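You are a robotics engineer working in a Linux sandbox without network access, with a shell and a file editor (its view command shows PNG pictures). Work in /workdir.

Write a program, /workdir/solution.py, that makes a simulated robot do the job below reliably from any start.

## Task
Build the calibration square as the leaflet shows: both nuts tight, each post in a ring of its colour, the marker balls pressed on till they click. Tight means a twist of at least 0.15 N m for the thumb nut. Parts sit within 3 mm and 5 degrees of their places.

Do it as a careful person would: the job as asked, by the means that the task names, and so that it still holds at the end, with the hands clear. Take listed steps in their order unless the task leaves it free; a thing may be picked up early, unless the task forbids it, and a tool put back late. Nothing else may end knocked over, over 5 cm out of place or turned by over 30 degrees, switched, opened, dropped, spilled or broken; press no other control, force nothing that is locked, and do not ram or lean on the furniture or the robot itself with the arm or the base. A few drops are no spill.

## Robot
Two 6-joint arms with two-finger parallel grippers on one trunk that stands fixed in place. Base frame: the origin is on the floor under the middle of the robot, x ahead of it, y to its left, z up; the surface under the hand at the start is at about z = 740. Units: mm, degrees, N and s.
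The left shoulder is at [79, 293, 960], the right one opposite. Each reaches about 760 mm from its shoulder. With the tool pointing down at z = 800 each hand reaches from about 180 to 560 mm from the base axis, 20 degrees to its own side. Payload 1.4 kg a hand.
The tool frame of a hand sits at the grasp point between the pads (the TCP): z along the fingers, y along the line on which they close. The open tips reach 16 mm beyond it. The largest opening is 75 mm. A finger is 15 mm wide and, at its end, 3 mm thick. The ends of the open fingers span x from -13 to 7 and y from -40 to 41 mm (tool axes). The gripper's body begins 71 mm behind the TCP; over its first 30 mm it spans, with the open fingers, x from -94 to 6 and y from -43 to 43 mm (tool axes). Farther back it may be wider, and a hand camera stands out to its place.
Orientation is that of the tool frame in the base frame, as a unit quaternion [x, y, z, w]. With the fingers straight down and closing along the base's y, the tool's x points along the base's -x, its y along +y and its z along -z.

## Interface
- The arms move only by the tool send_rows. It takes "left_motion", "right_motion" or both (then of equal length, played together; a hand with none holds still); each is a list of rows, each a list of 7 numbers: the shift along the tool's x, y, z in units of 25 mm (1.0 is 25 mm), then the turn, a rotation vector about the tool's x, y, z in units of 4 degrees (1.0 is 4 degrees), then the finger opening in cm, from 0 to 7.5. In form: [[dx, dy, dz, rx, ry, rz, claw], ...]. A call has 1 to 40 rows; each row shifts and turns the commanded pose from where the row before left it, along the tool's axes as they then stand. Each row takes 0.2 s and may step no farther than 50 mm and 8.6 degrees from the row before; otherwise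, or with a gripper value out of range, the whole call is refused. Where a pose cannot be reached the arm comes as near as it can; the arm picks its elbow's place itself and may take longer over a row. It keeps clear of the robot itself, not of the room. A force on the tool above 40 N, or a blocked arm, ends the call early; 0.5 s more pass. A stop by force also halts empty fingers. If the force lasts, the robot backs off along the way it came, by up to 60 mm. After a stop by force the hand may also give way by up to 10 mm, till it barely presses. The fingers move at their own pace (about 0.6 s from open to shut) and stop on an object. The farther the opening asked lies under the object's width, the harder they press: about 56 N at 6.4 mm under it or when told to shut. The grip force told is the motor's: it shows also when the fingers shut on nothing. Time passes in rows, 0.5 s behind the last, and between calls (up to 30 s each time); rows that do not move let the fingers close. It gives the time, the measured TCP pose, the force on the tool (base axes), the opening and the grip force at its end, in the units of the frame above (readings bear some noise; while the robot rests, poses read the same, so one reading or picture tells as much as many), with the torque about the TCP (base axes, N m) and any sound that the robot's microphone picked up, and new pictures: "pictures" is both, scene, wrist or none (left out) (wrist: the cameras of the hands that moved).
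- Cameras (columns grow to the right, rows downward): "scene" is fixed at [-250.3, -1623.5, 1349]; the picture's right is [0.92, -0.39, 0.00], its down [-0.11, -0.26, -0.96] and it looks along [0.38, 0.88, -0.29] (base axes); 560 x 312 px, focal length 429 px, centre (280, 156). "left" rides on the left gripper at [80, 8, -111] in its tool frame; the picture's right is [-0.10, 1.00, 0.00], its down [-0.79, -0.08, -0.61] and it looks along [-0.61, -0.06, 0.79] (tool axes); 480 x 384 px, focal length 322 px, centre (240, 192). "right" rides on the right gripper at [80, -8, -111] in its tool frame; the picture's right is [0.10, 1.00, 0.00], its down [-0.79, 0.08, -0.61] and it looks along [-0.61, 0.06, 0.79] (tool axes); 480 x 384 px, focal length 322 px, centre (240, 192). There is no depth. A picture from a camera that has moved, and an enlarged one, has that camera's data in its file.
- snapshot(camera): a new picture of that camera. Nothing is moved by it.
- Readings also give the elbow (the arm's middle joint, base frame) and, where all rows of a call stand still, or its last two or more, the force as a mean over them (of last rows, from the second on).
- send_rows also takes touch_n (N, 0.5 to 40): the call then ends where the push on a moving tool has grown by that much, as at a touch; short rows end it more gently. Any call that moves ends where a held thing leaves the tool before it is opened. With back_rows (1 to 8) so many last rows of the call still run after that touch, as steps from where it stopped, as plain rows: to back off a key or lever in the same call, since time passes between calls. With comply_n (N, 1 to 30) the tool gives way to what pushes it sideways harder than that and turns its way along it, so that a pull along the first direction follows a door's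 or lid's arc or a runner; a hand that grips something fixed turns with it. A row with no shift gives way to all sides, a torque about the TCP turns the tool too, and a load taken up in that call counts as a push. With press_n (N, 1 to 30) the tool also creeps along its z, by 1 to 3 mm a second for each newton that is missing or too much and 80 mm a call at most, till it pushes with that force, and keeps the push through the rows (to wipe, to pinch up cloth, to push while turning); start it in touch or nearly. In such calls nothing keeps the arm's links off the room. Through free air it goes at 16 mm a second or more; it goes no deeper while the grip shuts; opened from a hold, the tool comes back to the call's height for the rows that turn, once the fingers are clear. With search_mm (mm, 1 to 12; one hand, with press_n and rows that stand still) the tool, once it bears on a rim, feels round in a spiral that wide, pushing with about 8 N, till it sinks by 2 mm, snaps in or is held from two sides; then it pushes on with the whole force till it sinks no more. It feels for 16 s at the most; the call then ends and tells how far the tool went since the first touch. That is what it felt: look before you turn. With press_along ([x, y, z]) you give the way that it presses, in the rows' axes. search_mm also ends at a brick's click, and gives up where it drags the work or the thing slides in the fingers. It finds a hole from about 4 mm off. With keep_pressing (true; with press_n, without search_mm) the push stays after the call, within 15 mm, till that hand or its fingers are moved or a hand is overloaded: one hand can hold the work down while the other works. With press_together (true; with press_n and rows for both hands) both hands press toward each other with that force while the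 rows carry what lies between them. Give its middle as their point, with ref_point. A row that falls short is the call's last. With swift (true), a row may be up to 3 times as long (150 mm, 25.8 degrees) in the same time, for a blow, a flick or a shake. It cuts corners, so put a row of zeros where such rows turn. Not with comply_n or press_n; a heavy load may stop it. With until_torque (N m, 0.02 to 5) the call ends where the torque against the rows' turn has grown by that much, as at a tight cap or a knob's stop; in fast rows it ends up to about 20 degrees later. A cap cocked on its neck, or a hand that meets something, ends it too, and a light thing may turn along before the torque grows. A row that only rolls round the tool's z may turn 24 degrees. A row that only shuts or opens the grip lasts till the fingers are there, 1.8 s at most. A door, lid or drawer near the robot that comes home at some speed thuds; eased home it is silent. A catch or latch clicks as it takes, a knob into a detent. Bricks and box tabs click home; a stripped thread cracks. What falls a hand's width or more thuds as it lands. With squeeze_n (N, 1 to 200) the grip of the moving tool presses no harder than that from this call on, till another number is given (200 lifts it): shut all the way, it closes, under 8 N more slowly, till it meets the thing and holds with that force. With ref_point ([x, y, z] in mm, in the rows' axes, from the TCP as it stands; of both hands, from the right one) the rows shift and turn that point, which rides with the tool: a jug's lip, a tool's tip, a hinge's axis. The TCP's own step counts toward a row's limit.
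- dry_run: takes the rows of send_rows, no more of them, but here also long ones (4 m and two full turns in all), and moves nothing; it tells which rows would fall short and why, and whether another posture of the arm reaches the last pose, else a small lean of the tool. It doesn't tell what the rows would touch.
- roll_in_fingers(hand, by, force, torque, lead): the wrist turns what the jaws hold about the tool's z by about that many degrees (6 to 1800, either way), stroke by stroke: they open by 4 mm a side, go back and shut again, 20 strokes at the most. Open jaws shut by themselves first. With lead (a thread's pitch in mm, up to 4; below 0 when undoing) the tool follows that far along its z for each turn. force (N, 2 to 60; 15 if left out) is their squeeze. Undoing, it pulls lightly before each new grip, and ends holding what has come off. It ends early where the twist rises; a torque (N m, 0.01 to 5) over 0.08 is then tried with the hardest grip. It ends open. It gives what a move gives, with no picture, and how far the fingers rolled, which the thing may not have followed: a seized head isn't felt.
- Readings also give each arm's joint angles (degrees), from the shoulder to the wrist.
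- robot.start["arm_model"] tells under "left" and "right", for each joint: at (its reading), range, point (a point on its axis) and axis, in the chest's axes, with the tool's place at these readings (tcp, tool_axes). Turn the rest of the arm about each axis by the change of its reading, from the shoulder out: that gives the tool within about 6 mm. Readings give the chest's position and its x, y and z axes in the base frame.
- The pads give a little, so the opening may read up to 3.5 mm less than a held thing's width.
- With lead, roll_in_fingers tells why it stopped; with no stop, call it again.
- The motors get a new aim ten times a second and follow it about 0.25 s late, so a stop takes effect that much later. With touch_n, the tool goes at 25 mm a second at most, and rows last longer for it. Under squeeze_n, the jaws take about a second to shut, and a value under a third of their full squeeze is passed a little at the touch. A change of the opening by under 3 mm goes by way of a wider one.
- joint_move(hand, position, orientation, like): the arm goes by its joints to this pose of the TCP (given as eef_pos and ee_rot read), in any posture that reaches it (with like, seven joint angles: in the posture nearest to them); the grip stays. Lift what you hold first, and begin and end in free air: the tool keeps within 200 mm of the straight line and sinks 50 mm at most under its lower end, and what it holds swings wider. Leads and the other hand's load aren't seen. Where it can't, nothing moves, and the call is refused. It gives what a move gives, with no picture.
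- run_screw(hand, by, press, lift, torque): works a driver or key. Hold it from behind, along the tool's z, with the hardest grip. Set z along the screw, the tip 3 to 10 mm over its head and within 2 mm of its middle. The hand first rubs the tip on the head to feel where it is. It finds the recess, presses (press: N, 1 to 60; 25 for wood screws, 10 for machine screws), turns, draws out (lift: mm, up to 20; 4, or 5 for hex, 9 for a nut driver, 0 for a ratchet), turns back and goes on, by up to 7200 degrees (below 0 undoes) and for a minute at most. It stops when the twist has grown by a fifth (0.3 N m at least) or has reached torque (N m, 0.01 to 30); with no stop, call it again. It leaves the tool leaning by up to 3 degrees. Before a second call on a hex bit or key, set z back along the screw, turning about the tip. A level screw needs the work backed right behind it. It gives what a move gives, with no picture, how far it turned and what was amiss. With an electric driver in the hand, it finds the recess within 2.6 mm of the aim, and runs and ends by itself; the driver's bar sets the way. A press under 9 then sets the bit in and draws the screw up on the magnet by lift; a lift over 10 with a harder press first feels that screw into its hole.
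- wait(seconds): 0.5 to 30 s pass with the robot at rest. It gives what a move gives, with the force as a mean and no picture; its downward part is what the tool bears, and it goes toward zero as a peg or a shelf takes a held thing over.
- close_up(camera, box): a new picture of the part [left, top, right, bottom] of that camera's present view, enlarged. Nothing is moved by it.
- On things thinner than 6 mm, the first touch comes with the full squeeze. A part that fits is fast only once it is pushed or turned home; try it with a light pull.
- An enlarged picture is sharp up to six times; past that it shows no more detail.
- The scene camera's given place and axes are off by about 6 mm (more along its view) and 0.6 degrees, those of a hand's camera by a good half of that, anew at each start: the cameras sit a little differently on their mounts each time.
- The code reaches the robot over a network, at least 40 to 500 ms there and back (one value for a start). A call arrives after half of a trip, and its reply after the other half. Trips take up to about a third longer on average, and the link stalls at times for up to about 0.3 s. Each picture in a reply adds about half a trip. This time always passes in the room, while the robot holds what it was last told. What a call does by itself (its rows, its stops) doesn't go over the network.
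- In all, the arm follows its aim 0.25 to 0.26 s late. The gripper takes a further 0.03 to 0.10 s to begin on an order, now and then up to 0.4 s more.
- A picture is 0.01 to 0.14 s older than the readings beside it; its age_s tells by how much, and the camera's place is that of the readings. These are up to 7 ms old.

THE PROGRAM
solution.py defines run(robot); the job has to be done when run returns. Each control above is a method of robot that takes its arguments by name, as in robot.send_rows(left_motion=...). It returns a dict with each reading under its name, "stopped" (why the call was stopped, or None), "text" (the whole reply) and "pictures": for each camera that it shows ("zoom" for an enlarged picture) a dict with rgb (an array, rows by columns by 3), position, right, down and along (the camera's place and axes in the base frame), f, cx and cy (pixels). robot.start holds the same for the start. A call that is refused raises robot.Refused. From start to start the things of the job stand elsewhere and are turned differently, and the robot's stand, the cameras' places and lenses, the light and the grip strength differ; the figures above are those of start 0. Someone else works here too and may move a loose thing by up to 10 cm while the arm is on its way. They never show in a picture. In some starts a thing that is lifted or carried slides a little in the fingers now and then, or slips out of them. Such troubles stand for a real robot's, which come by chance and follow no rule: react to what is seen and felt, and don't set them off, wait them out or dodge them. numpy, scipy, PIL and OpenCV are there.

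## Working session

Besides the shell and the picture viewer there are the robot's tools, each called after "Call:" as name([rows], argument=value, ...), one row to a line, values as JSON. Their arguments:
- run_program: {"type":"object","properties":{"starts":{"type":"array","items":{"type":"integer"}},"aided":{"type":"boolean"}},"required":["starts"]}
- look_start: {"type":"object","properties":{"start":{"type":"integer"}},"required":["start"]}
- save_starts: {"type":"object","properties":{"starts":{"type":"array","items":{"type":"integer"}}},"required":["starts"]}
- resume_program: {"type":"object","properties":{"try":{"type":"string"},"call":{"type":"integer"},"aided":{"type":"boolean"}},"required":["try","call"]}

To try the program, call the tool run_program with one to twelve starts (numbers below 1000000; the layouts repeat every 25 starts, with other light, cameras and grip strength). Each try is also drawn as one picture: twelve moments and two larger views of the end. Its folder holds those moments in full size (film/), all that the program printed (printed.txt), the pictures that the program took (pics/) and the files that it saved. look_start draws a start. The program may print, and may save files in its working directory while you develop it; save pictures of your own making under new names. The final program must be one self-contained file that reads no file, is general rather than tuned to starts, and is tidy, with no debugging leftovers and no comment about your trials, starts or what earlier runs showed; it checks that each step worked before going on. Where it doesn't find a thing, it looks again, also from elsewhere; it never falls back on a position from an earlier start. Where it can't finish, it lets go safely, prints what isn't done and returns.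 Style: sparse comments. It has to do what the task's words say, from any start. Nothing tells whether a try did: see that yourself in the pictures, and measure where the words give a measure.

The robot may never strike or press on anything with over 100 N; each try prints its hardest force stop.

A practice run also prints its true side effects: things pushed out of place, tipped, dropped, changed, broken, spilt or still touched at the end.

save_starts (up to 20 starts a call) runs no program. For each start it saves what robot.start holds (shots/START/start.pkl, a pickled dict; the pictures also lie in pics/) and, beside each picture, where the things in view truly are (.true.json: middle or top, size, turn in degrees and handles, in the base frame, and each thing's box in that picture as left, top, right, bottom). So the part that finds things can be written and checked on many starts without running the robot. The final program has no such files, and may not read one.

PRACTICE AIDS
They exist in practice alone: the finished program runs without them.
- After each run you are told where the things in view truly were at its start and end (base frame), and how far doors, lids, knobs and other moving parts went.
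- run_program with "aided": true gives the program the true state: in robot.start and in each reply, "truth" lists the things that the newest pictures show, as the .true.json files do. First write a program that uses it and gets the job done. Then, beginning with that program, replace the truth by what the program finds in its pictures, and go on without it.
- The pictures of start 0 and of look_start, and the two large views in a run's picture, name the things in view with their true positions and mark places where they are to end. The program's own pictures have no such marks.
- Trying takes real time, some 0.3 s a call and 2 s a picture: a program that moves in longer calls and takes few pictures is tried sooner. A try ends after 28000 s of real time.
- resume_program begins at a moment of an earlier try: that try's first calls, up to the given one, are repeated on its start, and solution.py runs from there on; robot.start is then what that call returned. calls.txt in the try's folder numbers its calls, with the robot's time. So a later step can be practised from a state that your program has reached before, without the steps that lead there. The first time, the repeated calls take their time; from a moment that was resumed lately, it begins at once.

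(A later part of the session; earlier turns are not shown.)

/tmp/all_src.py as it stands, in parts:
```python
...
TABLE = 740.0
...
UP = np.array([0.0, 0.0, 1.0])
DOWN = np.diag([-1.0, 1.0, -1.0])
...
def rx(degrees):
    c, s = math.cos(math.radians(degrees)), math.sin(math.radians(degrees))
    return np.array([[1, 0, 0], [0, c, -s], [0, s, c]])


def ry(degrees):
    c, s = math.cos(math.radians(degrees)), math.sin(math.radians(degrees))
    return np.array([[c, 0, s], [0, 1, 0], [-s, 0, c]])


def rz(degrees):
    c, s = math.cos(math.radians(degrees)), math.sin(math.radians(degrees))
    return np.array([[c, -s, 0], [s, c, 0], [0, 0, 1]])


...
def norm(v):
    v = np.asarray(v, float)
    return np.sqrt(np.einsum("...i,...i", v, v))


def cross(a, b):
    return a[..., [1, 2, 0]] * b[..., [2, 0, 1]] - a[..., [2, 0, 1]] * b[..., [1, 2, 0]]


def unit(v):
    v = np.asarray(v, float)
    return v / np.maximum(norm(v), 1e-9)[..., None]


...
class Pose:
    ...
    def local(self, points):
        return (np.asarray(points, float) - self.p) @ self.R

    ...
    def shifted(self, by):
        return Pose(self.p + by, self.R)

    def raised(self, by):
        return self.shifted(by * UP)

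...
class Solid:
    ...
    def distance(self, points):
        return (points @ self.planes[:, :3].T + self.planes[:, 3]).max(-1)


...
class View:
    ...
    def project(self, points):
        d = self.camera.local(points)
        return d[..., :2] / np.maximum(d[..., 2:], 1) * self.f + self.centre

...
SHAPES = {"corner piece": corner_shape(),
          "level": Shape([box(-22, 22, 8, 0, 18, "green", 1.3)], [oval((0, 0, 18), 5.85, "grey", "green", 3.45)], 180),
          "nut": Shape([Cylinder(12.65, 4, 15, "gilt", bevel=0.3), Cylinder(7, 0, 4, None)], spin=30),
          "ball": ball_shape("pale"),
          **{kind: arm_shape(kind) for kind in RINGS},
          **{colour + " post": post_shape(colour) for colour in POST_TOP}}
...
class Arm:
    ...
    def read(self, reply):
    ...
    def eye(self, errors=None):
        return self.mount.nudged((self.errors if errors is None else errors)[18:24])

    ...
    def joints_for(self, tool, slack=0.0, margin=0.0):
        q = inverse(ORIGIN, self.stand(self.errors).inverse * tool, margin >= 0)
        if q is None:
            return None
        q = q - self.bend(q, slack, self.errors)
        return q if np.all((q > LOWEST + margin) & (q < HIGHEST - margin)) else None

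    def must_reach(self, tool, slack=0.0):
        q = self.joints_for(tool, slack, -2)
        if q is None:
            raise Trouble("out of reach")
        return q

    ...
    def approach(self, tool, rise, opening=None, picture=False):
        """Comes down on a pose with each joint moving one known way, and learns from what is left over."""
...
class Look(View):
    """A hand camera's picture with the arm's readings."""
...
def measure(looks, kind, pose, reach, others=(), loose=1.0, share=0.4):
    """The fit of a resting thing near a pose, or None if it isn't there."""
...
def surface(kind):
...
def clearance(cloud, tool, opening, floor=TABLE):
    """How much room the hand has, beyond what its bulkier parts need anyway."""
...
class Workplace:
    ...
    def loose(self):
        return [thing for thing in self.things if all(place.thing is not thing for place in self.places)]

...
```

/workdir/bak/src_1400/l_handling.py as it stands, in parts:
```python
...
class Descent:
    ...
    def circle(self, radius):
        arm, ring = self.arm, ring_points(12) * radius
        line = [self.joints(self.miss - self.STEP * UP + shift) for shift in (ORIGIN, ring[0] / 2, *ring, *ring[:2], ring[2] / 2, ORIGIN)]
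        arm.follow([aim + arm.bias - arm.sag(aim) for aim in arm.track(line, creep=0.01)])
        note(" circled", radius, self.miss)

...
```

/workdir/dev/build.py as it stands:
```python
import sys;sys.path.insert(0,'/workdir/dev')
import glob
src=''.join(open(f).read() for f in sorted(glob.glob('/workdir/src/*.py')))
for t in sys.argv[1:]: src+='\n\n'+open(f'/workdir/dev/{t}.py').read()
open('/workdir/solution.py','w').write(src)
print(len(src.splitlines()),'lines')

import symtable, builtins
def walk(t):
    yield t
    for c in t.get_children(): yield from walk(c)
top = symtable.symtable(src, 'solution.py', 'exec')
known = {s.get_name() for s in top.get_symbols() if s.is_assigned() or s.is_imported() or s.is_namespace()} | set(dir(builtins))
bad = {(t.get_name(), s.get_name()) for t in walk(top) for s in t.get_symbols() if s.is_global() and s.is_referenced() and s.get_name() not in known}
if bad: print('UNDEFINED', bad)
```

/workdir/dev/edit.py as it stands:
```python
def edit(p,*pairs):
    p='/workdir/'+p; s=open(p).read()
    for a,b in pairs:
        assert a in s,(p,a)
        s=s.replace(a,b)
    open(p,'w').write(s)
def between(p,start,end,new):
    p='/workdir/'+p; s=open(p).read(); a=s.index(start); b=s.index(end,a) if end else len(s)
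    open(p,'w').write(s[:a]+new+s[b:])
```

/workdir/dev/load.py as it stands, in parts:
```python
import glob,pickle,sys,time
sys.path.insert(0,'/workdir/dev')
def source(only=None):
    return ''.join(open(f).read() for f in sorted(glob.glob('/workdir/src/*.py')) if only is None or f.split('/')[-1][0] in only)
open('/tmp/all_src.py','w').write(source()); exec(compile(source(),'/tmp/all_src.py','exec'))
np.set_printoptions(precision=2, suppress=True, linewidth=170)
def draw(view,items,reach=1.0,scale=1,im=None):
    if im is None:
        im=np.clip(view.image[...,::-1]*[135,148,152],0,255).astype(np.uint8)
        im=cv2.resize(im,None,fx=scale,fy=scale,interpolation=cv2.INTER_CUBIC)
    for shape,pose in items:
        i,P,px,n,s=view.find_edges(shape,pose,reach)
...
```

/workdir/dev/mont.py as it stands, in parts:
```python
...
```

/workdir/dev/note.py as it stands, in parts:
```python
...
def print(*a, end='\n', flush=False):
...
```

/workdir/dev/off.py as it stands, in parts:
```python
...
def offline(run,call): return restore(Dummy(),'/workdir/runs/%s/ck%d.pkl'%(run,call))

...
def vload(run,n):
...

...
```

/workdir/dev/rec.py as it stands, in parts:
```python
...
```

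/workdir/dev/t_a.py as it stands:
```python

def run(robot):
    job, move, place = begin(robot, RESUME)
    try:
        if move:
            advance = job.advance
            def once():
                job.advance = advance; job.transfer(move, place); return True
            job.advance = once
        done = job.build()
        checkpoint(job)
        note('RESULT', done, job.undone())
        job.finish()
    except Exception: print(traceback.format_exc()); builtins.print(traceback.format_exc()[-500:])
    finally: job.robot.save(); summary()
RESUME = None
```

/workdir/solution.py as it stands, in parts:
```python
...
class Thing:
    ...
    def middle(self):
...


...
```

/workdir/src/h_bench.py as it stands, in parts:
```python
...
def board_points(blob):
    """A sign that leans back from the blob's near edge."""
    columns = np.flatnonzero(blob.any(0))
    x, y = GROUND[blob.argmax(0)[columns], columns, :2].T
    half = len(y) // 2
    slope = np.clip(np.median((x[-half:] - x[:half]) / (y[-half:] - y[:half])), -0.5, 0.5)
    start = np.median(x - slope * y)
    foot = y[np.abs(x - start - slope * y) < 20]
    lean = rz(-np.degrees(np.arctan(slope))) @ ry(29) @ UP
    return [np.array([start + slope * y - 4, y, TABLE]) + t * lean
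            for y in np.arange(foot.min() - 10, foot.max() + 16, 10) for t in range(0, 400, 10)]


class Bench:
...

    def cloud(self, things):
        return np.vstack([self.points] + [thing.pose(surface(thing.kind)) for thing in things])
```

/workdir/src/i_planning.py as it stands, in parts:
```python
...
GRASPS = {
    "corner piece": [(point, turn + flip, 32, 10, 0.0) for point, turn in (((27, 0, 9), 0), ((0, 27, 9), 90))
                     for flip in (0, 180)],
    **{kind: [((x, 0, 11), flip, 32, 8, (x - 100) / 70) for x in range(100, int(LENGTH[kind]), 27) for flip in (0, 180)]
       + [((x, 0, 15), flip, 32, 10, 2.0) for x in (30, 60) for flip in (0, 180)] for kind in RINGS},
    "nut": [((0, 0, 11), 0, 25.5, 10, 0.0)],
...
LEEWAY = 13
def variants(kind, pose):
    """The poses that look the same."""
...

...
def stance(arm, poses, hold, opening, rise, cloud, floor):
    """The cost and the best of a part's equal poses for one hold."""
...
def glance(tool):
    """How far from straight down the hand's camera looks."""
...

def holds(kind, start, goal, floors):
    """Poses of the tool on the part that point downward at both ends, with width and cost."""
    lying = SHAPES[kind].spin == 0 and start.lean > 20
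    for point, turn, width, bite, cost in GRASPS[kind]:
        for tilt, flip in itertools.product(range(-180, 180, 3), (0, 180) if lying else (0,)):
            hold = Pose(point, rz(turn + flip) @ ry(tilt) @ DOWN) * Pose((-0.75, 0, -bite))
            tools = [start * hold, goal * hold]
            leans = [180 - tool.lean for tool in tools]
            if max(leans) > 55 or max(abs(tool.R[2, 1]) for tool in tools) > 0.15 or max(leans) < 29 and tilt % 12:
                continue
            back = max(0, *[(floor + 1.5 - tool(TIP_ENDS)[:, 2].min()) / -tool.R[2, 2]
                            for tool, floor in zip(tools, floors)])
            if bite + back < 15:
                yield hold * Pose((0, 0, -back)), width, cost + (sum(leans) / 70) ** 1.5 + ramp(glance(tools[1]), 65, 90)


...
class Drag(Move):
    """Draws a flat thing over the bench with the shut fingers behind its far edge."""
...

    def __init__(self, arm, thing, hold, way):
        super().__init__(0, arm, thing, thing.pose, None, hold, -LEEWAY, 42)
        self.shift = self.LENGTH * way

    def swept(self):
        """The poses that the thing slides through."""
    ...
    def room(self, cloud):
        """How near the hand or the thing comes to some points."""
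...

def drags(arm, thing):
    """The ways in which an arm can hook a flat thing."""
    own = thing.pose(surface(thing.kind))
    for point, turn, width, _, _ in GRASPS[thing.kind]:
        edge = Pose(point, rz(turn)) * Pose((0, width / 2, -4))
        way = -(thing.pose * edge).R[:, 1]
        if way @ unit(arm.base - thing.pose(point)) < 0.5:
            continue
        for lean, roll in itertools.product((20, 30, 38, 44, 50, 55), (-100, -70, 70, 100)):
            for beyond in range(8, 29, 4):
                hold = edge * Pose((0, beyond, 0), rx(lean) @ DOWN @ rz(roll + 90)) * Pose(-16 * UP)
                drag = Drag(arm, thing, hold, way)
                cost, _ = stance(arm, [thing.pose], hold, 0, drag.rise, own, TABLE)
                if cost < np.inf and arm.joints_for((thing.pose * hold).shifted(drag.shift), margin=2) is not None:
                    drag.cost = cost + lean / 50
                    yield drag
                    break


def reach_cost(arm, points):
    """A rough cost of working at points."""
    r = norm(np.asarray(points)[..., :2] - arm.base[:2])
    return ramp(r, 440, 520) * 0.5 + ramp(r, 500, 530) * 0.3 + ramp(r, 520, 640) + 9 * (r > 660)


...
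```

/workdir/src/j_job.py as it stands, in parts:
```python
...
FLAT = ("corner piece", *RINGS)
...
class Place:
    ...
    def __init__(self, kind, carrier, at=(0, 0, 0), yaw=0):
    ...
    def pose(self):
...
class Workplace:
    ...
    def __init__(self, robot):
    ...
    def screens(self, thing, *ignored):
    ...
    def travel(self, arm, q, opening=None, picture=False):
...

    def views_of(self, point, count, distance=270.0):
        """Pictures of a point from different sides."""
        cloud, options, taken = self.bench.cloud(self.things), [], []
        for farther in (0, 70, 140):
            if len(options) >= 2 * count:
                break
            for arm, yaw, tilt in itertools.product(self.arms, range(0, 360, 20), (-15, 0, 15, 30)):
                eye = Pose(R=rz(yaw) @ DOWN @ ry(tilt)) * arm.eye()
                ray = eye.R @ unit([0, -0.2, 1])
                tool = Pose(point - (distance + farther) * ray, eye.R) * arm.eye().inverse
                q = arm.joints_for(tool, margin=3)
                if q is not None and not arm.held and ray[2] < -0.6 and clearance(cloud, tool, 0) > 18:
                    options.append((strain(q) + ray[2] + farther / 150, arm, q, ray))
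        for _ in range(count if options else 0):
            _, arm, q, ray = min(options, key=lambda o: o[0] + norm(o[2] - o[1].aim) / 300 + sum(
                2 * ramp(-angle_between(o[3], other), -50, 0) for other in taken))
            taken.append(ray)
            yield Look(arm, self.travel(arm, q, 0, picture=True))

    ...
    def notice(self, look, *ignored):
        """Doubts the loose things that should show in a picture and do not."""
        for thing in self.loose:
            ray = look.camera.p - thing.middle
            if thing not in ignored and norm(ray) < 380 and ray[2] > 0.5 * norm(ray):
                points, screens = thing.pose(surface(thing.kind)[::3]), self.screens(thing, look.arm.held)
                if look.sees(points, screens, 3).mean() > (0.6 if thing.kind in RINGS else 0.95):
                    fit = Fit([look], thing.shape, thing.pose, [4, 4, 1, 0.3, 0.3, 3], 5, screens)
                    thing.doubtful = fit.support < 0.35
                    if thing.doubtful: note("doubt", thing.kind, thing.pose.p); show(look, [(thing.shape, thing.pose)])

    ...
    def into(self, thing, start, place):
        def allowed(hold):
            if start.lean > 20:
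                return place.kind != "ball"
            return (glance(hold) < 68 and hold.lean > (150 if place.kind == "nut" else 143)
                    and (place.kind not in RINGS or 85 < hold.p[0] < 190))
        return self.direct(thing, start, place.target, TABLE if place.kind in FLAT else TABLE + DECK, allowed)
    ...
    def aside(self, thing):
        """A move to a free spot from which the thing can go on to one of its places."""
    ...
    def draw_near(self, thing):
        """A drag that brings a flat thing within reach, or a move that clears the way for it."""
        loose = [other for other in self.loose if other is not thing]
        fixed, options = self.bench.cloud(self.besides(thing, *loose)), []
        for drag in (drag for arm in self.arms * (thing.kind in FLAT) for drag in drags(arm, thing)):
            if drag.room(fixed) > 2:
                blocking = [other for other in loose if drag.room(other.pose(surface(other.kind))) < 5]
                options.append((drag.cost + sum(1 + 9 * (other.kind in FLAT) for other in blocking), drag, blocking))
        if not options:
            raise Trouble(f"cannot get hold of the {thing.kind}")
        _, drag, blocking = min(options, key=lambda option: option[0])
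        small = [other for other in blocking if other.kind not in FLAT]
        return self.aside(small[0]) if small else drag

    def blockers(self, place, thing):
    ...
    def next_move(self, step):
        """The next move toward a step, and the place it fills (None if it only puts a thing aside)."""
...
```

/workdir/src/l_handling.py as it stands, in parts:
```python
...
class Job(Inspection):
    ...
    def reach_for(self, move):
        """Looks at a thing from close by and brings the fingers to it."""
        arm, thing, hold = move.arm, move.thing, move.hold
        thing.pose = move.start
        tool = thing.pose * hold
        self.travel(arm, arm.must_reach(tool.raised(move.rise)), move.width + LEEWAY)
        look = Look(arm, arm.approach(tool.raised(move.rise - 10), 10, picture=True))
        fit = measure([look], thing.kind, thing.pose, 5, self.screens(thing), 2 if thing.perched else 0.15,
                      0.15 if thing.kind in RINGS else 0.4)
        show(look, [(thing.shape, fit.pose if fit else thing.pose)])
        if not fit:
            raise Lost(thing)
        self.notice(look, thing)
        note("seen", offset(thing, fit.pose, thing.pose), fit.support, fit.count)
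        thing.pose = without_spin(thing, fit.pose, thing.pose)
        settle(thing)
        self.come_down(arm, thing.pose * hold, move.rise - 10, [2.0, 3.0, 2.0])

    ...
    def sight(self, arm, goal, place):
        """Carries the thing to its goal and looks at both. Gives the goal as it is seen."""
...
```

```bash
cd /workdir/dev; python - <<'E'
from edit import *
between('src/i_planning.py','def drags(arm, thing):','def reach_cost(','''def drags(arm, thing):
    """The ways in which an arm can hook a flat thing."""
    own = thing.pose(surface(thing.kind))
    for (point, turn, width, *_), start in itertools.product(GRASPS[thing.kind], variants(thing.kind, thing.pose)):
        edge = Pose(point, rz(turn)) * Pose((0, width / 2, 0))
        edge.p[2] = max(solid.corners[:, 2].max() for solid in thing.shape.solids if solid.distance(edge.p) < 1.5)
        way = -(start * edge).R[:, 1]
        if way @ unit(arm.base - start(point)) < 0.5:
            continue
        for lean, slant, roll in itertools.product((20, 30, 38, 44, 50), (-20, 0, 20), (10, -10, 170, 190)):
            for beyond in range(6, 28, 3):
                hold = edge * Pose((0, beyond, -7), rz(slant) @ rx(lean) @ DOWN @ rz(roll)) * Pose(-16 * UP)
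                drag, tool = Drag(arm, thing, start, hold, way), start * hold
                if any(arm.joints_for(p, margin=3) is None for p in (tool, tool.shifted(drag.shift))):
                    break
                drag.cost = stance(arm, [start], hold, 0, drag.rise, own, TABLE)[0] + lean / 50 + abs(slant) / 100
                if drag.cost < np.inf:
                    yield drag
                    break


''')
edit('src/i_planning.py',
('''    def __init__(self, arm, thing, hold, way):
        super().__init__(0, arm, thing, thing.pose, None, hold, -LEEWAY, 42)''','''    def __init__(self, arm, thing, start, hold, way):
        super().__init__(0, arm, thing, start, None, hold, -LEEWAY, 42)'''),
('''def holds(kind, start, goal, floors):
    """Poses of the tool on the part that point downward at both ends, with width and cost."""
    lying = SHAPES[kind].spin == 0 and start.lean > 20
    for point, turn, width, bite, cost in GRASPS[kind]:
''','''def slanted_holds():
    """Holds on a standing ball with one finger lower than the other, which reach farther out."""
    point, _, width, _, _ = GRASPS["ball"][0]
    for tilt, roll in itertools.product((-24, -30, -36), (-90, -60, -35, 35, 60, 90)):
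        yield Pose(point, ry(tilt) @ DOWN @ rz(roll)) * Pose((-0.75, 0, -12)), width, 3 + abs(tilt * roll) / 2000


def holds(kind, start, goal, floors):
    """Poses of the tool on the part that point downward at both ends, with width and cost."""
    lying = SHAPES[kind].spin == 0 and start.lean > 20
    if kind == "ball" and not lying and goal.lean < 20:
        yield from slanted_holds()
    for point, turn, width, bite, cost in GRASPS[kind]:
'''))
edit('src/j_job.py',
('''        for drag in (drag for arm in self.arms * (thing.kind in FLAT) for drag in drags(arm, thing)):
            if drag.room(fixed) > 2:
''','''        ways = [drag for arm in self.arms * (thing.shape.spin > 0) for drag in drags(arm, thing)]
        for drag in sorted(ways, key=lambda way: way.cost):
            if drag.cost < min([np.inf] + [option[0] for option in options]) and drag.room(fixed) > 2:
'''),
('''        small = [other for other in blocking if other.kind not in FLAT]
        return self.aside(small[0]) if small else drag
''','''        small = [other for other in blocking if other.kind not in FLAT]
        return self.aside(small[0]) if small and thing.kind in FLAT else drag
'''),
('''            return (glance(hold) < 68 and hold.lean > (150 if place.kind == "nut" else 143)
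''','''            return (glance(hold) < 68 and abs(hold.R[2, 1]) < 0.1 and hold.lean > (150 if place.kind == "nut" else 143)
'''))
E
cat > tdrag.py <<'E'
exec(open('off.py').read())
import time,sys
job,_,_=offline(sys.argv[1],int(sys.argv[2]))
for n in range(int(sys.argv[3])):
    steps=[s for s in job.steps if not all(p.thing for p in s)]
    if not steps: break
    t0=time.time();m,place=job.next_move(steps[0])
    a=m.start*m.hold
    if isinstance(m,Drag): m.goal=[*m.swept()][-1]
    print(type(m).__name__,m.thing.kind,m.arm.side,bool(place),a.p.round(),'lean',round(180-a.lean),'y-tilt %.2f'%a.R[2,1],'q',m.arm.joints_for(a).round(),'->',m.goal(m.thing.shape.middle).round(),round(m.goal.yaw),round(m.cost,2),'%.0fs'%(time.time()-t0))
    m.thing.pose=m.goal
    if place: place.thing=m.thing
E
python tdrag.py 043_start42 109 5; ls ../runs/043_start30/ck7*; python tdrag.py 043_start30 $(ls ../runs/043_start30/ck7* | tail -1 | grep -o 'ck[0-9]*' | tr -d ck) 3
```

```text
Drag long arm left False [737. 125. 765.] lean 44 y-tilt -0.68 q [ -12.   79.   42.   14.   -4. -102.] -> [673.  12. 750.] -70 1.79 11s
Move long arm left False [632. 124. 763.] lean 39 y-tilt -0.00 q [-12.  76.  36.  45.  33.  54.] -> [480. 280. 750.] -30 4.41 1s
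Move long arm left True [443. 301. 759.] lean 0 y-tilt 0.00 q [-3. 46. 92. 41. -0. 29.] -> [369.  18. 750.] -90 0.08 0s
Move nut left True [596.  95. 760.] lean 24 y-tilt -0.00 q [-21.  69.  47.  40.   5.  12.] -> [370. 109. 773.] -30 0.62 0s
Move nut left True [470. 436. 761.] lean 0 y-tilt 0.00 q [17. 57. 71. 52. -0. 13.] -> [422. 160. 773.] -31 0.03 0s
../runs/043_start30/ck705.pkl
../runs/043_start30/ck712.pkl
../runs/043_start30/ck72.pkl
../runs/043_start30/ck725.pkl
../runs/043_start30/ck728.pkl
../runs/043_start30/ck730.pkl
../runs/043_start30/ck733.pkl
../runs/043_start30/ck735.pkl
../runs/043_start30/ck737.pkl
../runs/043_start30/ck739.pkl
../runs/043_start30/ck741.pkl
../runs/043_start30/ck743.pkl
Move ball right False [ 695. -354.  767.] lean 36 y-tilt 0.59 q [-12.  77.  40.  29. -13.  67.] -> [ 500. -280.  754.] 75 4.97 1s
Move ball right True [ 499. -280.  766.] lean 12 y-tilt 0.00 q [ 2. 48. 85. 34.  1. -1.] -> [461. -27. 835.] 29 0.21 0s
```

```bash
cd /workdir; grep -n "ck725\|ck712" runs/043_start30/log.txt | cut -c1-150; sed -i "s/^RESUME = .*/RESUME = ('043_start30', 725)/" dev/t_a.py; python dev/build.py rec note hooks t_a
```

```text
248:[ck712 1616s] grip [-0.2 0.2 -0.2 -0.1 -0.2 0.0] 0.89 57
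255:[v64][ck725 1640s] TROUBLE: cannot get hold of the ball 
2430 lines
```

Call:
resume_program(try="043_start30", call=725)

```text
start 30: the program ran to its end; ended at 1786 s after 49 calls; force stops 0; side effects: none; picture: runs/044_start30/film.png
truly, at the start (base frame, mm): corner piece middle [314.0, -174.0, 756.0], turned -93.0 degrees; long arm middle [561.0, -32.0, 750.0], turned 89.0 degrees; short arm middle [582.0, 191.0, 750.0], turned -176.0 degrees; spirit level middle [383.0, 25.0, 749.0], turned 34.0 degrees; spirit level middle [497.0, 109.0, 749.0], turned 77.0 degrees; tall gold post middle [550.0, -413.0, 786.0], turned -77.0 degrees; short red post middle [566.0, -543.0, 759.0], turned 169.0 degrees; medium blue post middle [516.0, -467.0, 775.0], turned -77.0 degrees; short red post middle [340.0, -550.0, 759.0], turned -157.0 degrees; medium blue post middle [539.0, -370.0, 775.0], turned -77.0 degrees; tall gold post middle [560.0, -457.0, 786.0], turned -77.0 degrees; thumb nut middle [407.0, 146.0, 747.0], turned -41.0 degrees; thumb nut middle [354.0, -31.0, 747.0], turned 120.0 degrees; marker ball middle [705.0, -360.0, 754.0], turned -13.0 degrees; marker ball middle [456.0, -472.0, 762.0], turned 180.0 degrees; marker ball middle [452.0, -131.0, 754.0], turned 120.0 degrees
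truly, at the end (base frame, mm): corner piece middle [333.0, -137.0, 756.0], turned -63.0 degrees; long arm middle [363.0, -252.0, 750.0], turned -62.0 degrees; short arm middle [399.0, -72.0, 750.0], turned 27.0 degrees; spirit level middle [366.0, -255.0, 762.0], turned -62.0 degrees; spirit level middle [425.0, -59.0, 762.0], turned 28.0 degrees; tall gold post middle [295.0, -125.0, 789.0], turned 69.0 degrees; short red post middle [340.0, -209.0, 768.0], turned -158.0 degrees; medium blue post middle [390.0, -302.0, 777.0], turned 25.0 degrees; short red post middle [414.0, -346.0, 768.0], turned -127.0 degrees; medium blue post middle [380.0, -81.0, 777.0], turned 50.0 degrees; thumb nut middle [320.0, -172.0, 767.0], turned -115.0 degrees; thumb nut middle [342.0, -102.0, 767.0], turned 87.0 degrees; marker ball middle [705.0, -360.0, 754.0], turned -13.0 degrees; marker ball middle [390.0, -302.0, 814.0], turned -162.0 degrees; marker ball middle [340.0, -209.0, 796.0], turned 114.0 degrees; marker ball middle [414.0, -346.0, 796.0], turned 115.0 degrees
moves 7 aside 7 descents 0 | TROUBLE: the ball is not where it should be | TROUBLE: the ball is not where it should be | TROUBLE: the ball is not where it should be | TROUBLE: the ball is not where it should be | TROUBLE: the ball is not where it should be | TROUBLE: the ball is not where it should be | TROUBLE: the ball is not where it should be | RESULT False ['ball not in place']
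```

```bash
cd /workdir; cut -c1-200 runs/044_start30/log.txt | head -30
```

```text
[ck725 1640s] MOVE ball right aside [701.8 -351.5 740.0] [500.0 -280.0 740.0] 4.97 36.0
[v1] TROUBLE: the ball is not where it should be 
 found ball [702.1 -351.6 740.0] 5.85 0.0 2
[ck732 1660s] MOVE ball right aside [702.1 -351.6 740.0] [500.0 -280.0 740.0] 5.48 36.0
[v2] TROUBLE: the ball is not where it should be 
 found ball [700.9 -351.4 740.0] 6.36 0.0 2
[ck739 1682s] MOVE ball right aside [700.9 -351.4 740.0] [500.0 -280.0 740.0] 6.18 36.0
[v3] TROUBLE: the ball is not where it should be 
 found ball [701.0 -351.5 740.0] 14.53 0.0 2
[ck746 1704s] MOVE ball right aside [701.0 -351.5 740.0] [500.0 -280.0 740.0] 7.18 36.0
[v4] TROUBLE: the ball is not where it should be 
 found ball [701.8 -351.5 740.0] -1.93 0.0 2
[ck753 1726s] MOVE ball right aside [701.8 -351.5 740.0] [500.0 -280.0 740.0] 7.85 36.0
[v5] TROUBLE: the ball is not where it should be 
 found ball [701.7 -351.6 740.0] 12.01 0.0 2
[ck760 1745s] MOVE ball right aside [701.7 -351.6 740.0] [500.0 -280.0 740.0] 8.48 36.0
[v6] TROUBLE: the ball is not where it should be 
 found ball [701.0 -351.7 740.0] 10.28 0.0 2
[ck767 1765s] MOVE ball right aside [701.0 -351.7 740.0] [500.0 -280.0 740.0] 9.08 36.0
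[v7] TROUBLE: the ball is not where it should be 
[ck770 1779s] RESULT False ['ball not in place']
```

```bash
cd /workdir; python dev/mont.py 3 0.5 runs/044_start30/v00{1,4,7}.jpg
```

```text
(no output)
```

View /workdir/pics/m0.png

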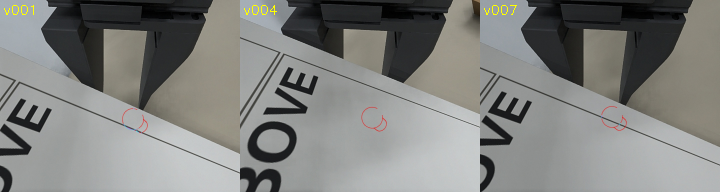

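```bash
cd /workdir/dev; python - <<'E'
from edit import *
edit('src/h_bench.py',('''    def cloud(self, things):''','''    def hides(self, point, eye):
        """Whether something on the bench is in the line of sight."""
        near, way = self.points[self.points[:, 2] > TABLE + 20] - point, unit(eye - point)
        along = near @ way
        return np.any((along > 20) & (along < norm(eye - point)) & (norm(cross(near, way)) < 12))

    def cloud(self, things):'''))
edit('src/j_job.py',
('def views_of(self, point, count, distance=270.0):','def views_of(self, point, count, distance=270.0, arms=None):'),
('in itertools.product(self.arms, range(0, 360, 20), (-15, 0, 15, 30)):','in itertools.product(arms or self.arms, range(0, 360, 20), (-15, 0, 15, 30)):'),
('''                if q is not None and not arm.held and ray[2] < -0.6 and clearance(cloud, tool, 0) > 18:
''','''                if (q is not None and not arm.held and ray[2] < -0.6 and clearance(cloud, tool, 0) > 18
                        and not self.bench.hides(point, (tool * arm.eye()).p)):
'''),
('''            if thing not in ignored and norm(ray) < 380 and ray[2] > 0.5 * norm(ray):
''','''            if (thing not in ignored and norm(ray) < 380 and ray[2] > 0.5 * norm(ray)
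                    and not self.bench.hides(thing.middle, look.camera.p)):
'''))
edit('src/l_handling.py',
('''        tool = thing.pose * hold
        self.travel(arm, arm.must_reach(tool.raised(move.rise)), move.width + LEEWAY)
        look = Look(arm, arm.approach(tool.raised(move.rise - 10), 10, picture=True))
        fit = measure([look], thing.kind, thing.pose, 5, self.screens(thing), 2 if thing.perched else 0.15,
''','''        lookout = (thing.pose * hold).raised(move.rise - 10)
        hidden = self.bench.hides(thing.middle, (lookout * arm.eye()).p)
        looks = list(self.views_of(thing.middle, 2 * hidden, 190, [arm]))
        self.travel(arm, arm.must_reach(lookout.raised(10)), move.width + LEEWAY)
        look = Look(arm, arm.approach(lookout, 10, picture=True))
        fit = measure(looks or [look], thing.kind, thing.pose, 5, self.screens(thing), 2 if thing.perched else 0.15,
'''))
E
cd ..; python dev/build.py rec note hooks t_a
```

```text
2440 lines
```

Call:
resume_program(try="043_start30", call=725)

```text
start 30: the program ran to its end; ended at 1781 s after 48 calls; force stops 0; side effects: none; picture: runs/045_start30/film.png
truly, at the start (base frame, mm): corner piece middle [314.0, -174.0, 756.0], turned -93.0 degrees; long arm middle [561.0, -32.0, 750.0], turned 89.0 degrees; short arm middle [582.0, 191.0, 750.0], turned -176.0 degrees; spirit level middle [383.0, 25.0, 749.0], turned 34.0 degrees; spirit level middle [497.0, 109.0, 749.0], turned 77.0 degrees; tall gold post middle [550.0, -413.0, 786.0], turned -77.0 degrees; short red post middle [566.0, -543.0, 759.0], turned 169.0 degrees; medium blue post middle [516.0, -467.0, 775.0], turned -77.0 degrees; short red post middle [340.0, -550.0, 759.0], turned -157.0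 degrees; medium blue post middle [539.0, -370.0, 775.0], turned -77.0 degrees; tall gold post middle [560.0, -457.0, 786.0], turned -77.0 degrees; thumb nut middle [407.0, 146.0, 747.0], turned -41.0 degrees; thumb nut middle [354.0, -31.0, 747.0], turned 120.0 degrees; marker ball middle [705.0, -360.0, 754.0], turned -13.0 degrees; marker ball middle [456.0, -472.0, 762.0], turned 180.0 degrees; marker ball middle [452.0, -131.0, 754.0], turned 120.0 degrees
truly, at the end (base frame, mm): corner piece middle [333.0, -137.0, 756.0], turned -63.0 degrees; long arm middle [363.0, -252.0, 750.0], turned -62.0 degrees; short arm middle [399.0, -72.0, 750.0], turned 27.0 degrees; spirit level middle [366.0, -255.0, 762.0], turned -62.0 degrees; spirit level middle [425.0, -59.0, 762.0], turned 28.0 degrees; tall gold post middle [295.0, -125.0, 789.0], turned 69.0 degrees; short red post middle [340.0, -209.0, 768.0], turned -158.0 degrees; medium blue post middle [390.0, -302.0, 777.0], turned 25.0 degrees; short red post middle [414.0, -346.0, 768.0], turned -127.0 degrees; medium blue post middle [380.0, -81.0, 777.0], turned 50.0 degrees; thumb nut middle [320.0, -172.0, 767.0], turned -115.0 degrees; thumb nut middle [342.0, -102.0, 767.0], turned 87.0 degrees; marker ball middle [705.0, -360.0, 754.0], turned -13.0 degrees; marker ball middle [390.0, -302.0, 814.0], turned -162.0 degrees; marker ball middle [340.0, -209.0, 796.0], turned 114.0 degrees; marker ball middle [414.0, -346.0, 796.0], turned 115.0 degrees
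moves 7 aside 7 descents 0 | TROUBLE: the ball is not where it should be | TROUBLE: the ball is not where it should be | TROUBLE: the ball is not where it should be | TROUBLE: the ball is not where it should be | TROUBLE: the ball is not where it should be | TROUBLE: the ball is not where it should be | TROUBLE: the ball is not where it should be | RESULT False ['ball not in place']
```

```bash
cd /workdir; cut -c1-200 runs/045_start30/log.txt | head -30
```

```text
[ck725 1640s] MOVE ball right aside [701.8 -351.5 740.0] [500.0 -280.0 740.0] 4.97 36.0
[v1] TROUBLE: the ball is not where it should be 
 found ball [701.2 -351.4 740.0] 23.18 0.0 2
[ck732 1660s] MOVE ball right aside [701.2 -351.4 740.0] [500.0 -280.0 740.0] 5.5 36.0
[v2] TROUBLE: the ball is not where it should be 
 found ball [701.1 -352.0 740.0] 6.8 0.0 2
[ck739 1681s] MOVE ball right aside [701.1 -352.0 740.0] [500.0 -280.0 740.0] 6.18 36.0
[v3] TROUBLE: the ball is not where it should be 
 found ball [701.8 -351.6 740.0] 12.65 0.0 2
[ck746 1702s] MOVE ball right aside [701.8 -351.6 740.0] [500.0 -280.0 740.0] 7.13 36.0
[v4] TROUBLE: the ball is not where it should be 
 found ball [701.8 -351.5 740.0] 15.25 0.0 2
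[ck753 1722s] MOVE ball right aside [701.8 -351.5 740.0] [500.0 -280.0 740.0] 8.0 36.0
[v5] TROUBLE: the ball is not where it should be 
 found ball [701.1 -351.8 740.0] 12.78 0.0 2
[ck760 1744s] MOVE ball right aside [701.1 -351.8 740.0] [500.0 -280.0 740.0] 8.51 36.0
[v6] TROUBLE: the ball is not where it should be 
 found ball [702.1 -351.6 740.0] 10.33 0.0 2
[ck767 1763s] MOVE ball right aside [702.1 -351.6 740.0] [500.0 -280.0 740.0] 9.11 36.0
[v7] TROUBLE: the ball is not where it should be 
[ck769 1773s] RESULT False ['ball not in place']
```

```bash
cd /workdir/dev; cat > t5.py <<'E'
exec(open('off.py').read())
job,_,_=offline('043_start30',725);P=job.bench.points;ims=[]
for run,n in (('045_start30',1),('045_start30',4)):
    v,items=vload(run,n);k,pose=items[0];c=pose(SHAPES[k].middle)
    print(v.camera.p.round(),c.round(),job.bench.hides(c,v.camera.p))
    im=np.clip(v.image[...,::-1]*140,0,255).astype(np.uint8).copy()
    for p in P[(v.camera.local(P)[:,2]>5)]:
        x,y=v.project(p)
        if 0<x<480 and 0<y<384: cv2.circle(im,(int(x),int(y)),2,(0,0,255),-1)
    ims.append(cv2.rotate(im,cv2.ROTATE_180))
import glob
f=sorted(glob.glob('/workdir/runs/045_start30/pics/*right.png'))
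print(f[:8]);ims+=[cv2.rotate(cv2.imread(x),cv2.ROTATE_180) for x in f[2:4]]
cv2.imwrite('/workdir/pics/m0.png',np.vstack([np.hstack(ims[:2]),np.hstack(ims[2:])]))
E
python t5.py
```

```text
[ 608. -287.  875.] [ 702. -351.  754.] True
[ 607. -287.  876.] [ 702. -352.  754.] True
['/workdir/runs/045_start30/pics/788_right.png', '/workdir/runs/045_start30/pics/790_right.png', '/workdir/runs/045_start30/pics/794_right.png', '/workdir/runs/045_start30/pics/795_right.png', '/workdir/runs/045_start30/pics/797_right.png', '/workdir/runs/045_start30/pics/801_right.png', '/workdir/runs/045_start30/pics/802_right.png', '/workdir/runs/045_start30/pics/804_right.png']
```

View /workdir/pics/m0.png

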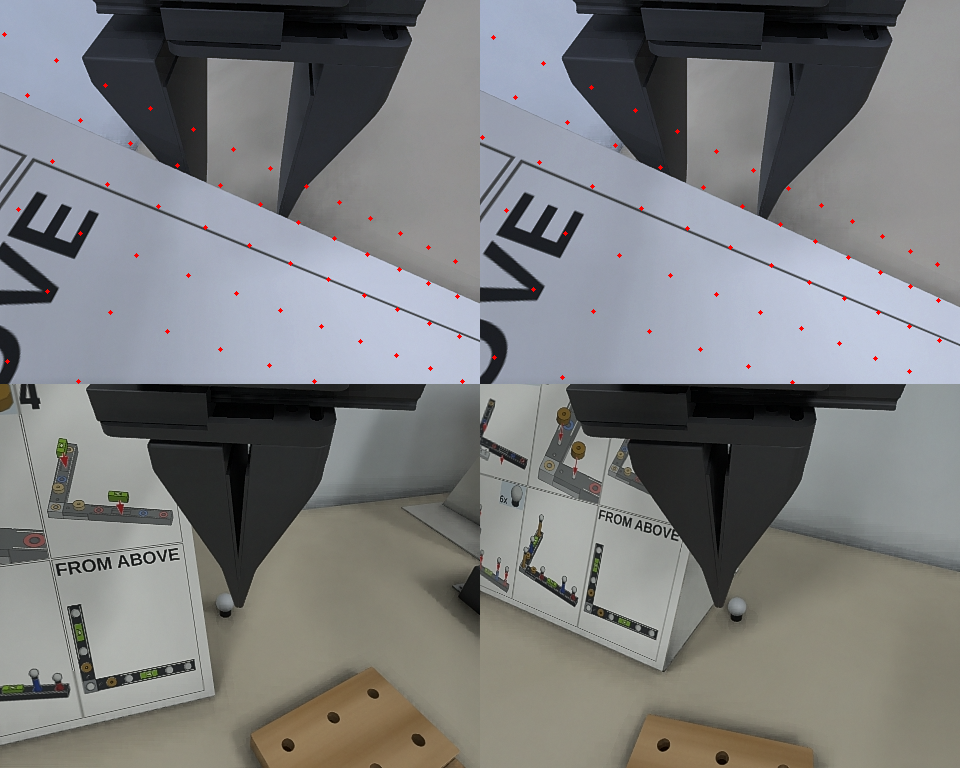

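```bash
cd /workdir/dev; python - <<'E'
from edit import *
edit('src/h_bench.py',('''    """A sign that leans back from the blob's near edge."""''','''    """A wedge-shaped sign that leans back from the blob's near edge."""'''),
('''    return [np.array([start + slope * y - 4, y, TABLE]) + t * lean
            for y in np.arange(foot.min() - 10, foot.max() + 16, 10) for t in range(0, 400, 10)]
''','''    feet = [np.array([start + slope * y - 4, y, TABLE]) for y in np.arange(foot.min() - 10, foot.max() + 16, 10)]
    return [p + t * lean for p in feet for t in range(0, 400, 10)] + [
        p + t * lean - drop * UP for p in (feet[1], feet[-2]) for t in range(0, 400, 20) for drop in range(10, int(0.87 * t), 10)]
'''))
edit('src/l_handling.py',('self.views_of(thing.middle, 2 * hidden, 190, [arm])','self.views_of(thing.middle, 2 * hidden, arms=[arm])'))
E
cat > t5.py <<'E'
exec(open('off.py').read())
job,_,_=offline('043_start30',725);P=job.bench.points
f=P[P[:,2]==TABLE];f=f[np.argsort(f[:,1])];lean=unit(P[P[:,1].argmin()]*0+ry(29)@UP)
extra=np.array([p+t*lean-d*UP for p in (f[1],f[-2]) for t in range(0,400,20) for d in range(10,int(0.87*t),10)])
S=pickle.load(open('/workdir/runs/043_start30/ck725.pkl','rb'));S['bench']['points']=np.vstack([P,extra]);pickle.dump(S,open('/workdir/runs/043_start30/ck7250.pkl','wb'));print(len(P),len(extra),f[:3])
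E
python t5.py; python tdrag.py 043_start30 7250 2; cd ..;  sed -i "s/^RESUME = .*/RESUME = ('043_start30', 725, 7250)/" dev/t_a.py; python dev/build.py rec note hooks t_a
```

```text
4138 640 [[ 600.3 -330.   740. ]
 [ 600.5 -320.   740. ]
 [ 600.7 -310.   740. ]]
Move ball right False [ 695. -354.  767.] lean 36 y-tilt 0.59 q [-12.  77.  40.  29. -13.  67.] -> [ 500. -280.  754.] 75 4.97 1s
Move ball right True [ 499. -280.  766.] lean 12 y-tilt 0.00 q [ 2. 48. 85. 34.  1. -1.] -> [461. -27. 835.] 29 0.21 0s
2441 lines
```

Call:
resume_program(try="043_start30", call=725)

```text
start 30: the program ran to its end; ended at 1784 s after 48 calls; force stops 0; side effects: none; picture: runs/046_start30/film.png
truly, at the start (base frame, mm): corner piece middle [314.0, -174.0, 756.0], turned -93.0 degrees; long arm middle [561.0, -32.0, 750.0], turned 89.0 degrees; short arm middle [582.0, 191.0, 750.0], turned -176.0 degrees; spirit level middle [383.0, 25.0, 749.0], turned 34.0 degrees; spirit level middle [497.0, 109.0, 749.0], turned 77.0 degrees; tall gold post middle [550.0, -413.0, 786.0], turned -77.0 degrees; short red post middle [566.0, -543.0, 759.0], turned 169.0 degrees; medium blue post middle [516.0, -467.0, 775.0], turned -77.0 degrees; short red post middle [340.0, -550.0, 759.0], turned -157.0 degrees; medium blue post middle [539.0, -370.0, 775.0], turned -77.0 degrees; tall gold post middle [560.0, -457.0, 786.0], turned -77.0 degrees; thumb nut middle [407.0, 146.0, 747.0], turned -41.0 degrees; thumb nut middle [354.0, -31.0, 747.0], turned 120.0 degrees; marker ball middle [705.0, -360.0, 754.0], turned -13.0 degrees; marker ball middle [456.0, -472.0, 762.0], turned 180.0 degrees; marker ball middle [452.0, -131.0, 754.0], turned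 120.0 degrees
truly, at the end (base frame, mm): corner piece middle [333.0, -137.0, 756.0], turned -63.0 degrees; long arm middle [363.0, -252.0, 750.0], turned -62.0 degrees; short arm middle [399.0, -72.0, 750.0], turned 27.0 degrees; spirit level middle [366.0, -255.0, 762.0], turned -62.0 degrees; spirit level middle [425.0, -59.0, 762.0], turned 28.0 degrees; tall gold post middle [295.0, -125.0, 789.0], turned 69.0 degrees; short red post middle [340.0, -209.0, 768.0], turned -158.0 degrees; medium blue post middle [390.0, -302.0, 777.0], turned 25.0 degrees; short red post middle [414.0, -346.0, 768.0], turned -127.0 degrees; medium blue post middle [380.0, -81.0, 777.0], turned 50.0 degrees; thumb nut middle [320.0, -172.0, 767.0], turned -115.0 degrees; thumb nut middle [342.0, -102.0, 767.0], turned 87.0 degrees; marker ball middle [705.0, -360.0, 754.0], turned -13.0 degrees; marker ball middle [390.0, -302.0, 814.0], turned -162.0 degrees; marker ball middle [340.0, -209.0, 796.0], turned 114.0 degrees; marker ball middle [414.0, -346.0, 796.0], turned 115.0 degrees
moves 7 aside 7 descents 0 | TROUBLE: the ball is not where it should be | TROUBLE: the ball is not where it should be | TROUBLE: the ball is not where it should be | TROUBLE: the ball is not where it should be | TROUBLE: the ball is not where it should be | TROUBLE: the ball is not where it should be | TROUBLE: the ball is not where it should be | RESULT False ['ball not in place']
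```

```bash
cd /workdir; cut -c1-200 runs/046_start30/log.txt | head -30
```

```text
[ck725 1640s] MOVE ball right aside [701.8 -351.5 740.0] [500.0 -280.0 740.0] 4.97 36.0
[v1] TROUBLE: the ball is not where it should be 
 found ball [699.7 -351.3 740.0] 25.98 0.0 2
[ck732 1660s] MOVE ball right aside [699.7 -351.3 740.0] [500.0 -280.0 740.0] 5.58 36.0
[v2] TROUBLE: the ball is not where it should be 
 found ball [701.4 -351.6 740.0] 21.96 0.0 2
[ck740 1684s] MOVE ball right aside [701.4 -351.6 740.0] [500.0 -280.0 740.0] 6.18 36.0
[v3] TROUBLE: the ball is not where it should be 
 found ball [701.2 -351.7 740.0] 6.09 0.0 2
[ck747 1705s] MOVE ball right aside [701.2 -351.7 740.0] [500.0 -280.0 740.0] 6.88 36.0
[v4] TROUBLE: the ball is not where it should be 
 found ball [702.0 -351.6 740.0] 14.46 0.0 2
[ck754 1728s] MOVE ball right aside [702.0 -351.6 740.0] [500.0 -280.0 740.0] 7.95 36.0
[v5] TROUBLE: the ball is not where it should be 
 found ball [701.7 -351.4 740.0] 14.74 0.0 2
[ck761 1747s] MOVE ball right aside [701.7 -351.4 740.0] [500.0 -280.0 740.0] 8.66 36.0
[v6] TROUBLE: the ball is not where it should be 
 found ball [702.4 -351.5 740.0] 15.58 0.0 2
[ck768 1766s] MOVE ball right aside [702.4 -351.5 740.0] [500.0 -280.0 740.0] 9.46 36.0
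[v7] TROUBLE: the ball is not where it should be 
[ck770 1778s] RESULT False ['ball not in place']
```

```bash
cd /workdir; sed -n 724,742p runs/046_start30/calls.txt | cut -c1-150; ls runs/046_start30/pics/*.png | head -9; grep -n "hidden" solution.py
```

```text
724 1637.8 s send_rows
725 1640.0 s send_rows
726 1646.2 s send_rows
727 1648.6 s send_rows
728 1649.5 s joint_move
729 1650.2 s joint_move
730 1652.4 s send_rows
731 1656.8 s send_rows
732 1659.6 s send_rows
733 1669.7 s send_rows
734 1670.9 s send_rows
735 1673.2 s send_rows
736 1674.1 s joint_move
737 1674.9 s joint_move
738 1677.1 s send_rows
739 1681.4 s send_rows
740 1684.0 s send_rows
741 1691.8 s send_rows
742 1694.2 s send_rows
runs/046_start30/pics/788_right.png
runs/046_start30/pics/790_right.png
runs/046_start30/pics/794_right.png
runs/046_start30/pics/795_right.png
runs/046_start30/pics/798_right.png
runs/046_start30/pics/802_right.png
runs/046_start30/pics/803_right.png
runs/046_start30/pics/805_right.png
runs/046_start30/pics/809_right.png
2027:        hidden = self.bench.hides(thing.middle, (lookout * arm.eye()).p)
2028:        looks = list(self.views_of(thing.middle, 2 * hidden, arms=[arm]))
```

```bash
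cd /workdir/dev; sed -n 2022,2042p ../solution.py; cat > t5.py <<'E'
exec(open('off.py').read())
job,_,_=offline('043_start30',7250)
m,place=job.next_move(job.steps[-1]);arm=m.arm;m.thing.pose=m.start
lookout=(m.start*m.hold).raised(m.rise-10);eye=(lookout*arm.eye()).p
print(eye,m.rise,job.bench.hides(m.thing.middle,eye))
job.travel=lambda arm,q,*a,**k: print(q.round()) or 1/0
try: print(list(job.views_of(m.thing.middle,2,arms=[arm])))
except ZeroDivisionError: pass
try: print(list(job.views_of(m.thing.middle,2)))
except ZeroDivisionError: pass
try: print(list(job.views_of(np.r_[m.thing.middle[:2],750],4)))
except ZeroDivisionError: pass
E
python t5.py
```

```text
    def reach_for(self, move):
        """Looks at a thing from close by and brings the fingers to it."""
        arm, thing, hold = move.arm, move.thing, move.hold
        thing.pose = move.start
        lookout = (thing.pose * hold).raised(move.rise - 10)
        hidden = self.bench.hides(thing.middle, (lookout * arm.eye()).p)
        looks = list(self.views_of(thing.middle, 2 * hidden, arms=[arm]))
        self.travel(arm, arm.must_reach(lookout.raised(10)), move.width + LEEWAY)
        look = Look(arm, arm.approach(lookout, 10, picture=True))
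        fit = measure(looks or [look], thing.kind, thing.pose, 5, self.screens(thing), 2 if thing.perched else 0.15,
                      0.15 if thing.kind in RINGS else 0.4)
        show(look, [(thing.shape, fit.pose if fit else thing.pose)])
        if not fit:
            raise Lost(thing)
        self.notice(look, thing)
        note("seen", offset(thing, fit.pose, thing.pose), fit.support, fit.count)
        thing.pose = without_spin(thing, fit.pose, thing.pose)
        settle(thing)
        self.come_down(arm, thing.pose * hold, move.rise - 10, [2.0, 3.0, 2.0])

    def drag(self, move):
[ 609.25 -285.92  876.03] 36 True
[]
[]
[]
```

```bash
cd /workdir/dev; cat > t5.py <<'E'
exec(open('off.py').read())
job,_,_=offline('043_start30',7250)
t=job.loose[0];point=t.middle;cloud=job.bench.cloud(job.things);arm=job.arms[1]
for d in (270,340,410):
  for side,up in ((0,-.2),(-.4,-.2),(.4,-.2),(0,.2)):
    n=np.zeros(4,int)
    for yaw,tilt in itertools.product(range(0,360,20),(-15,0,15,30)):
        eye=Pose(R=rz(yaw)@DOWN@ry(tilt))*arm.eye();ray=eye.R@unit([side,up,1]);tool=Pose(point-d*ray,eye.R)*arm.eye().inverse
        ok=[arm.joints_for(tool,margin=3) is not None,ray[2]<-.6,clearance(cloud,tool,0)>18,not job.bench.hides(point,(tool*arm.eye()).p)]
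        n+=np.cumprod(ok)
    print(d,side,up,n)
E
python t5.py
```

```text
270 0 -0.2 [0 0 0 0]
270 -0.4 -0.2 [0 0 0 0]
270 0.4 -0.2 [2 2 2 0]
270 0 0.2 [4 0 0 0]
340 0 -0.2 [0 0 0 0]
340 -0.4 -0.2 [3 3 3 3]
340 0.4 -0.2 [4 4 4 1]
340 0 0.2 [4 0 0 0]
410 0 -0.2 [0 0 0 0]
410 -0.4 -0.2 [2 2 2 2]
410 0.4 -0.2 [3 3 3 1]
410 0 0.2 [7 2 2 1]
```

```bash
cd /workdir/dev; python - <<'E'
from edit import *
edit('src/j_job.py',
('for farther in (0, 70, 140):','for farther, sides in ((0, [0]), (60, [0]), (60, [-0.4, 0.4]), (130, [-0.4, 0, 0.4])):'),
('for arm, yaw, tilt in itertools.product(arms or self.arms, range(0, 360, 20), (-15, 0, 15, 30)):','for arm, yaw, tilt, side in itertools.product(arms or self.arms, range(0, 360, 20), (-15, 0, 15, 30), sides):'),
('ray = eye.R @ unit([0, -0.2, 1])','ray = eye.R @ unit([side, -0.2, 1])'))
E
cd ..; python dev/build.py rec note hooks t_a
```

```text
2441 lines
```

Call:
resume_program(try="043_start30", call=725)

```text
start 30: the program ran to its end; ended at 1794 s after 51 calls; force stops 0; side effects: none; picture: runs/047_start30/film.png
truly, at the start (base frame, mm): corner piece middle [314.0, -174.0, 756.0], turned -93.0 degrees; long arm middle [561.0, -32.0, 750.0], turned 89.0 degrees; short arm middle [582.0, 191.0, 750.0], turned -176.0 degrees; spirit level middle [383.0, 25.0, 749.0], turned 34.0 degrees; spirit level middle [497.0, 109.0, 749.0], turned 77.0 degrees; tall gold post middle [550.0, -413.0, 786.0], turned -77.0 degrees; short red post middle [566.0, -543.0, 759.0], turned 169.0 degrees; medium blue post middle [516.0, -467.0, 775.0], turned -77.0 degrees; short red post middle [340.0, -550.0, 759.0], turned -157.0 degrees; medium blue post middle [539.0, -370.0, 775.0], turned -77.0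 degrees; tall gold post middle [560.0, -457.0, 786.0], turned -77.0 degrees; thumb nut middle [407.0, 146.0, 747.0], turned -41.0 degrees; thumb nut middle [354.0, -31.0, 747.0], turned 120.0 degrees; marker ball middle [705.0, -360.0, 754.0], turned -13.0 degrees; marker ball middle [456.0, -472.0, 762.0], turned 180.0 degrees; marker ball middle [452.0, -131.0, 754.0], turned 120.0 degrees
truly, at the end (base frame, mm): corner piece middle [333.0, -137.0, 756.0], turned -63.0 degrees; long arm middle [363.0, -252.0, 750.0], turned -62.0 degrees; short arm middle [399.0, -72.0, 750.0], turned 27.0 degrees; spirit level middle [366.0, -255.0, 762.0], turned -62.0 degrees; spirit level middle [425.0, -59.0, 762.0], turned 28.0 degrees; tall gold post middle [295.0, -125.0, 789.0], turned 69.0 degrees; short red post middle [340.0, -209.0, 768.0], turned -158.0 degrees; medium blue post middle [390.0, -302.0, 777.0], turned 25.0 degrees; short red post middle [414.0, -346.0, 768.0], turned -127.0 degrees; medium blue post middle [380.0, -81.0, 777.0], turned 50.0 degrees; tall gold post middle [470.0, -36.0, 788.0], turned -57.0 degrees; thumb nut middle [320.0, -172.0, 767.0], turned -115.0 degrees; thumb nut middle [342.0, -102.0, 767.0], turned 87.0 degrees; marker ball middle [390.0, -302.0, 814.0], turned -162.0 degrees; marker ball middle [340.0, -209.0, 796.0], turned 114.0 degrees; marker ball middle [414.0, -346.0, 796.0], turned 115.0 degrees
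moves 2 aside 1 descents 2 | RESULT True []
```

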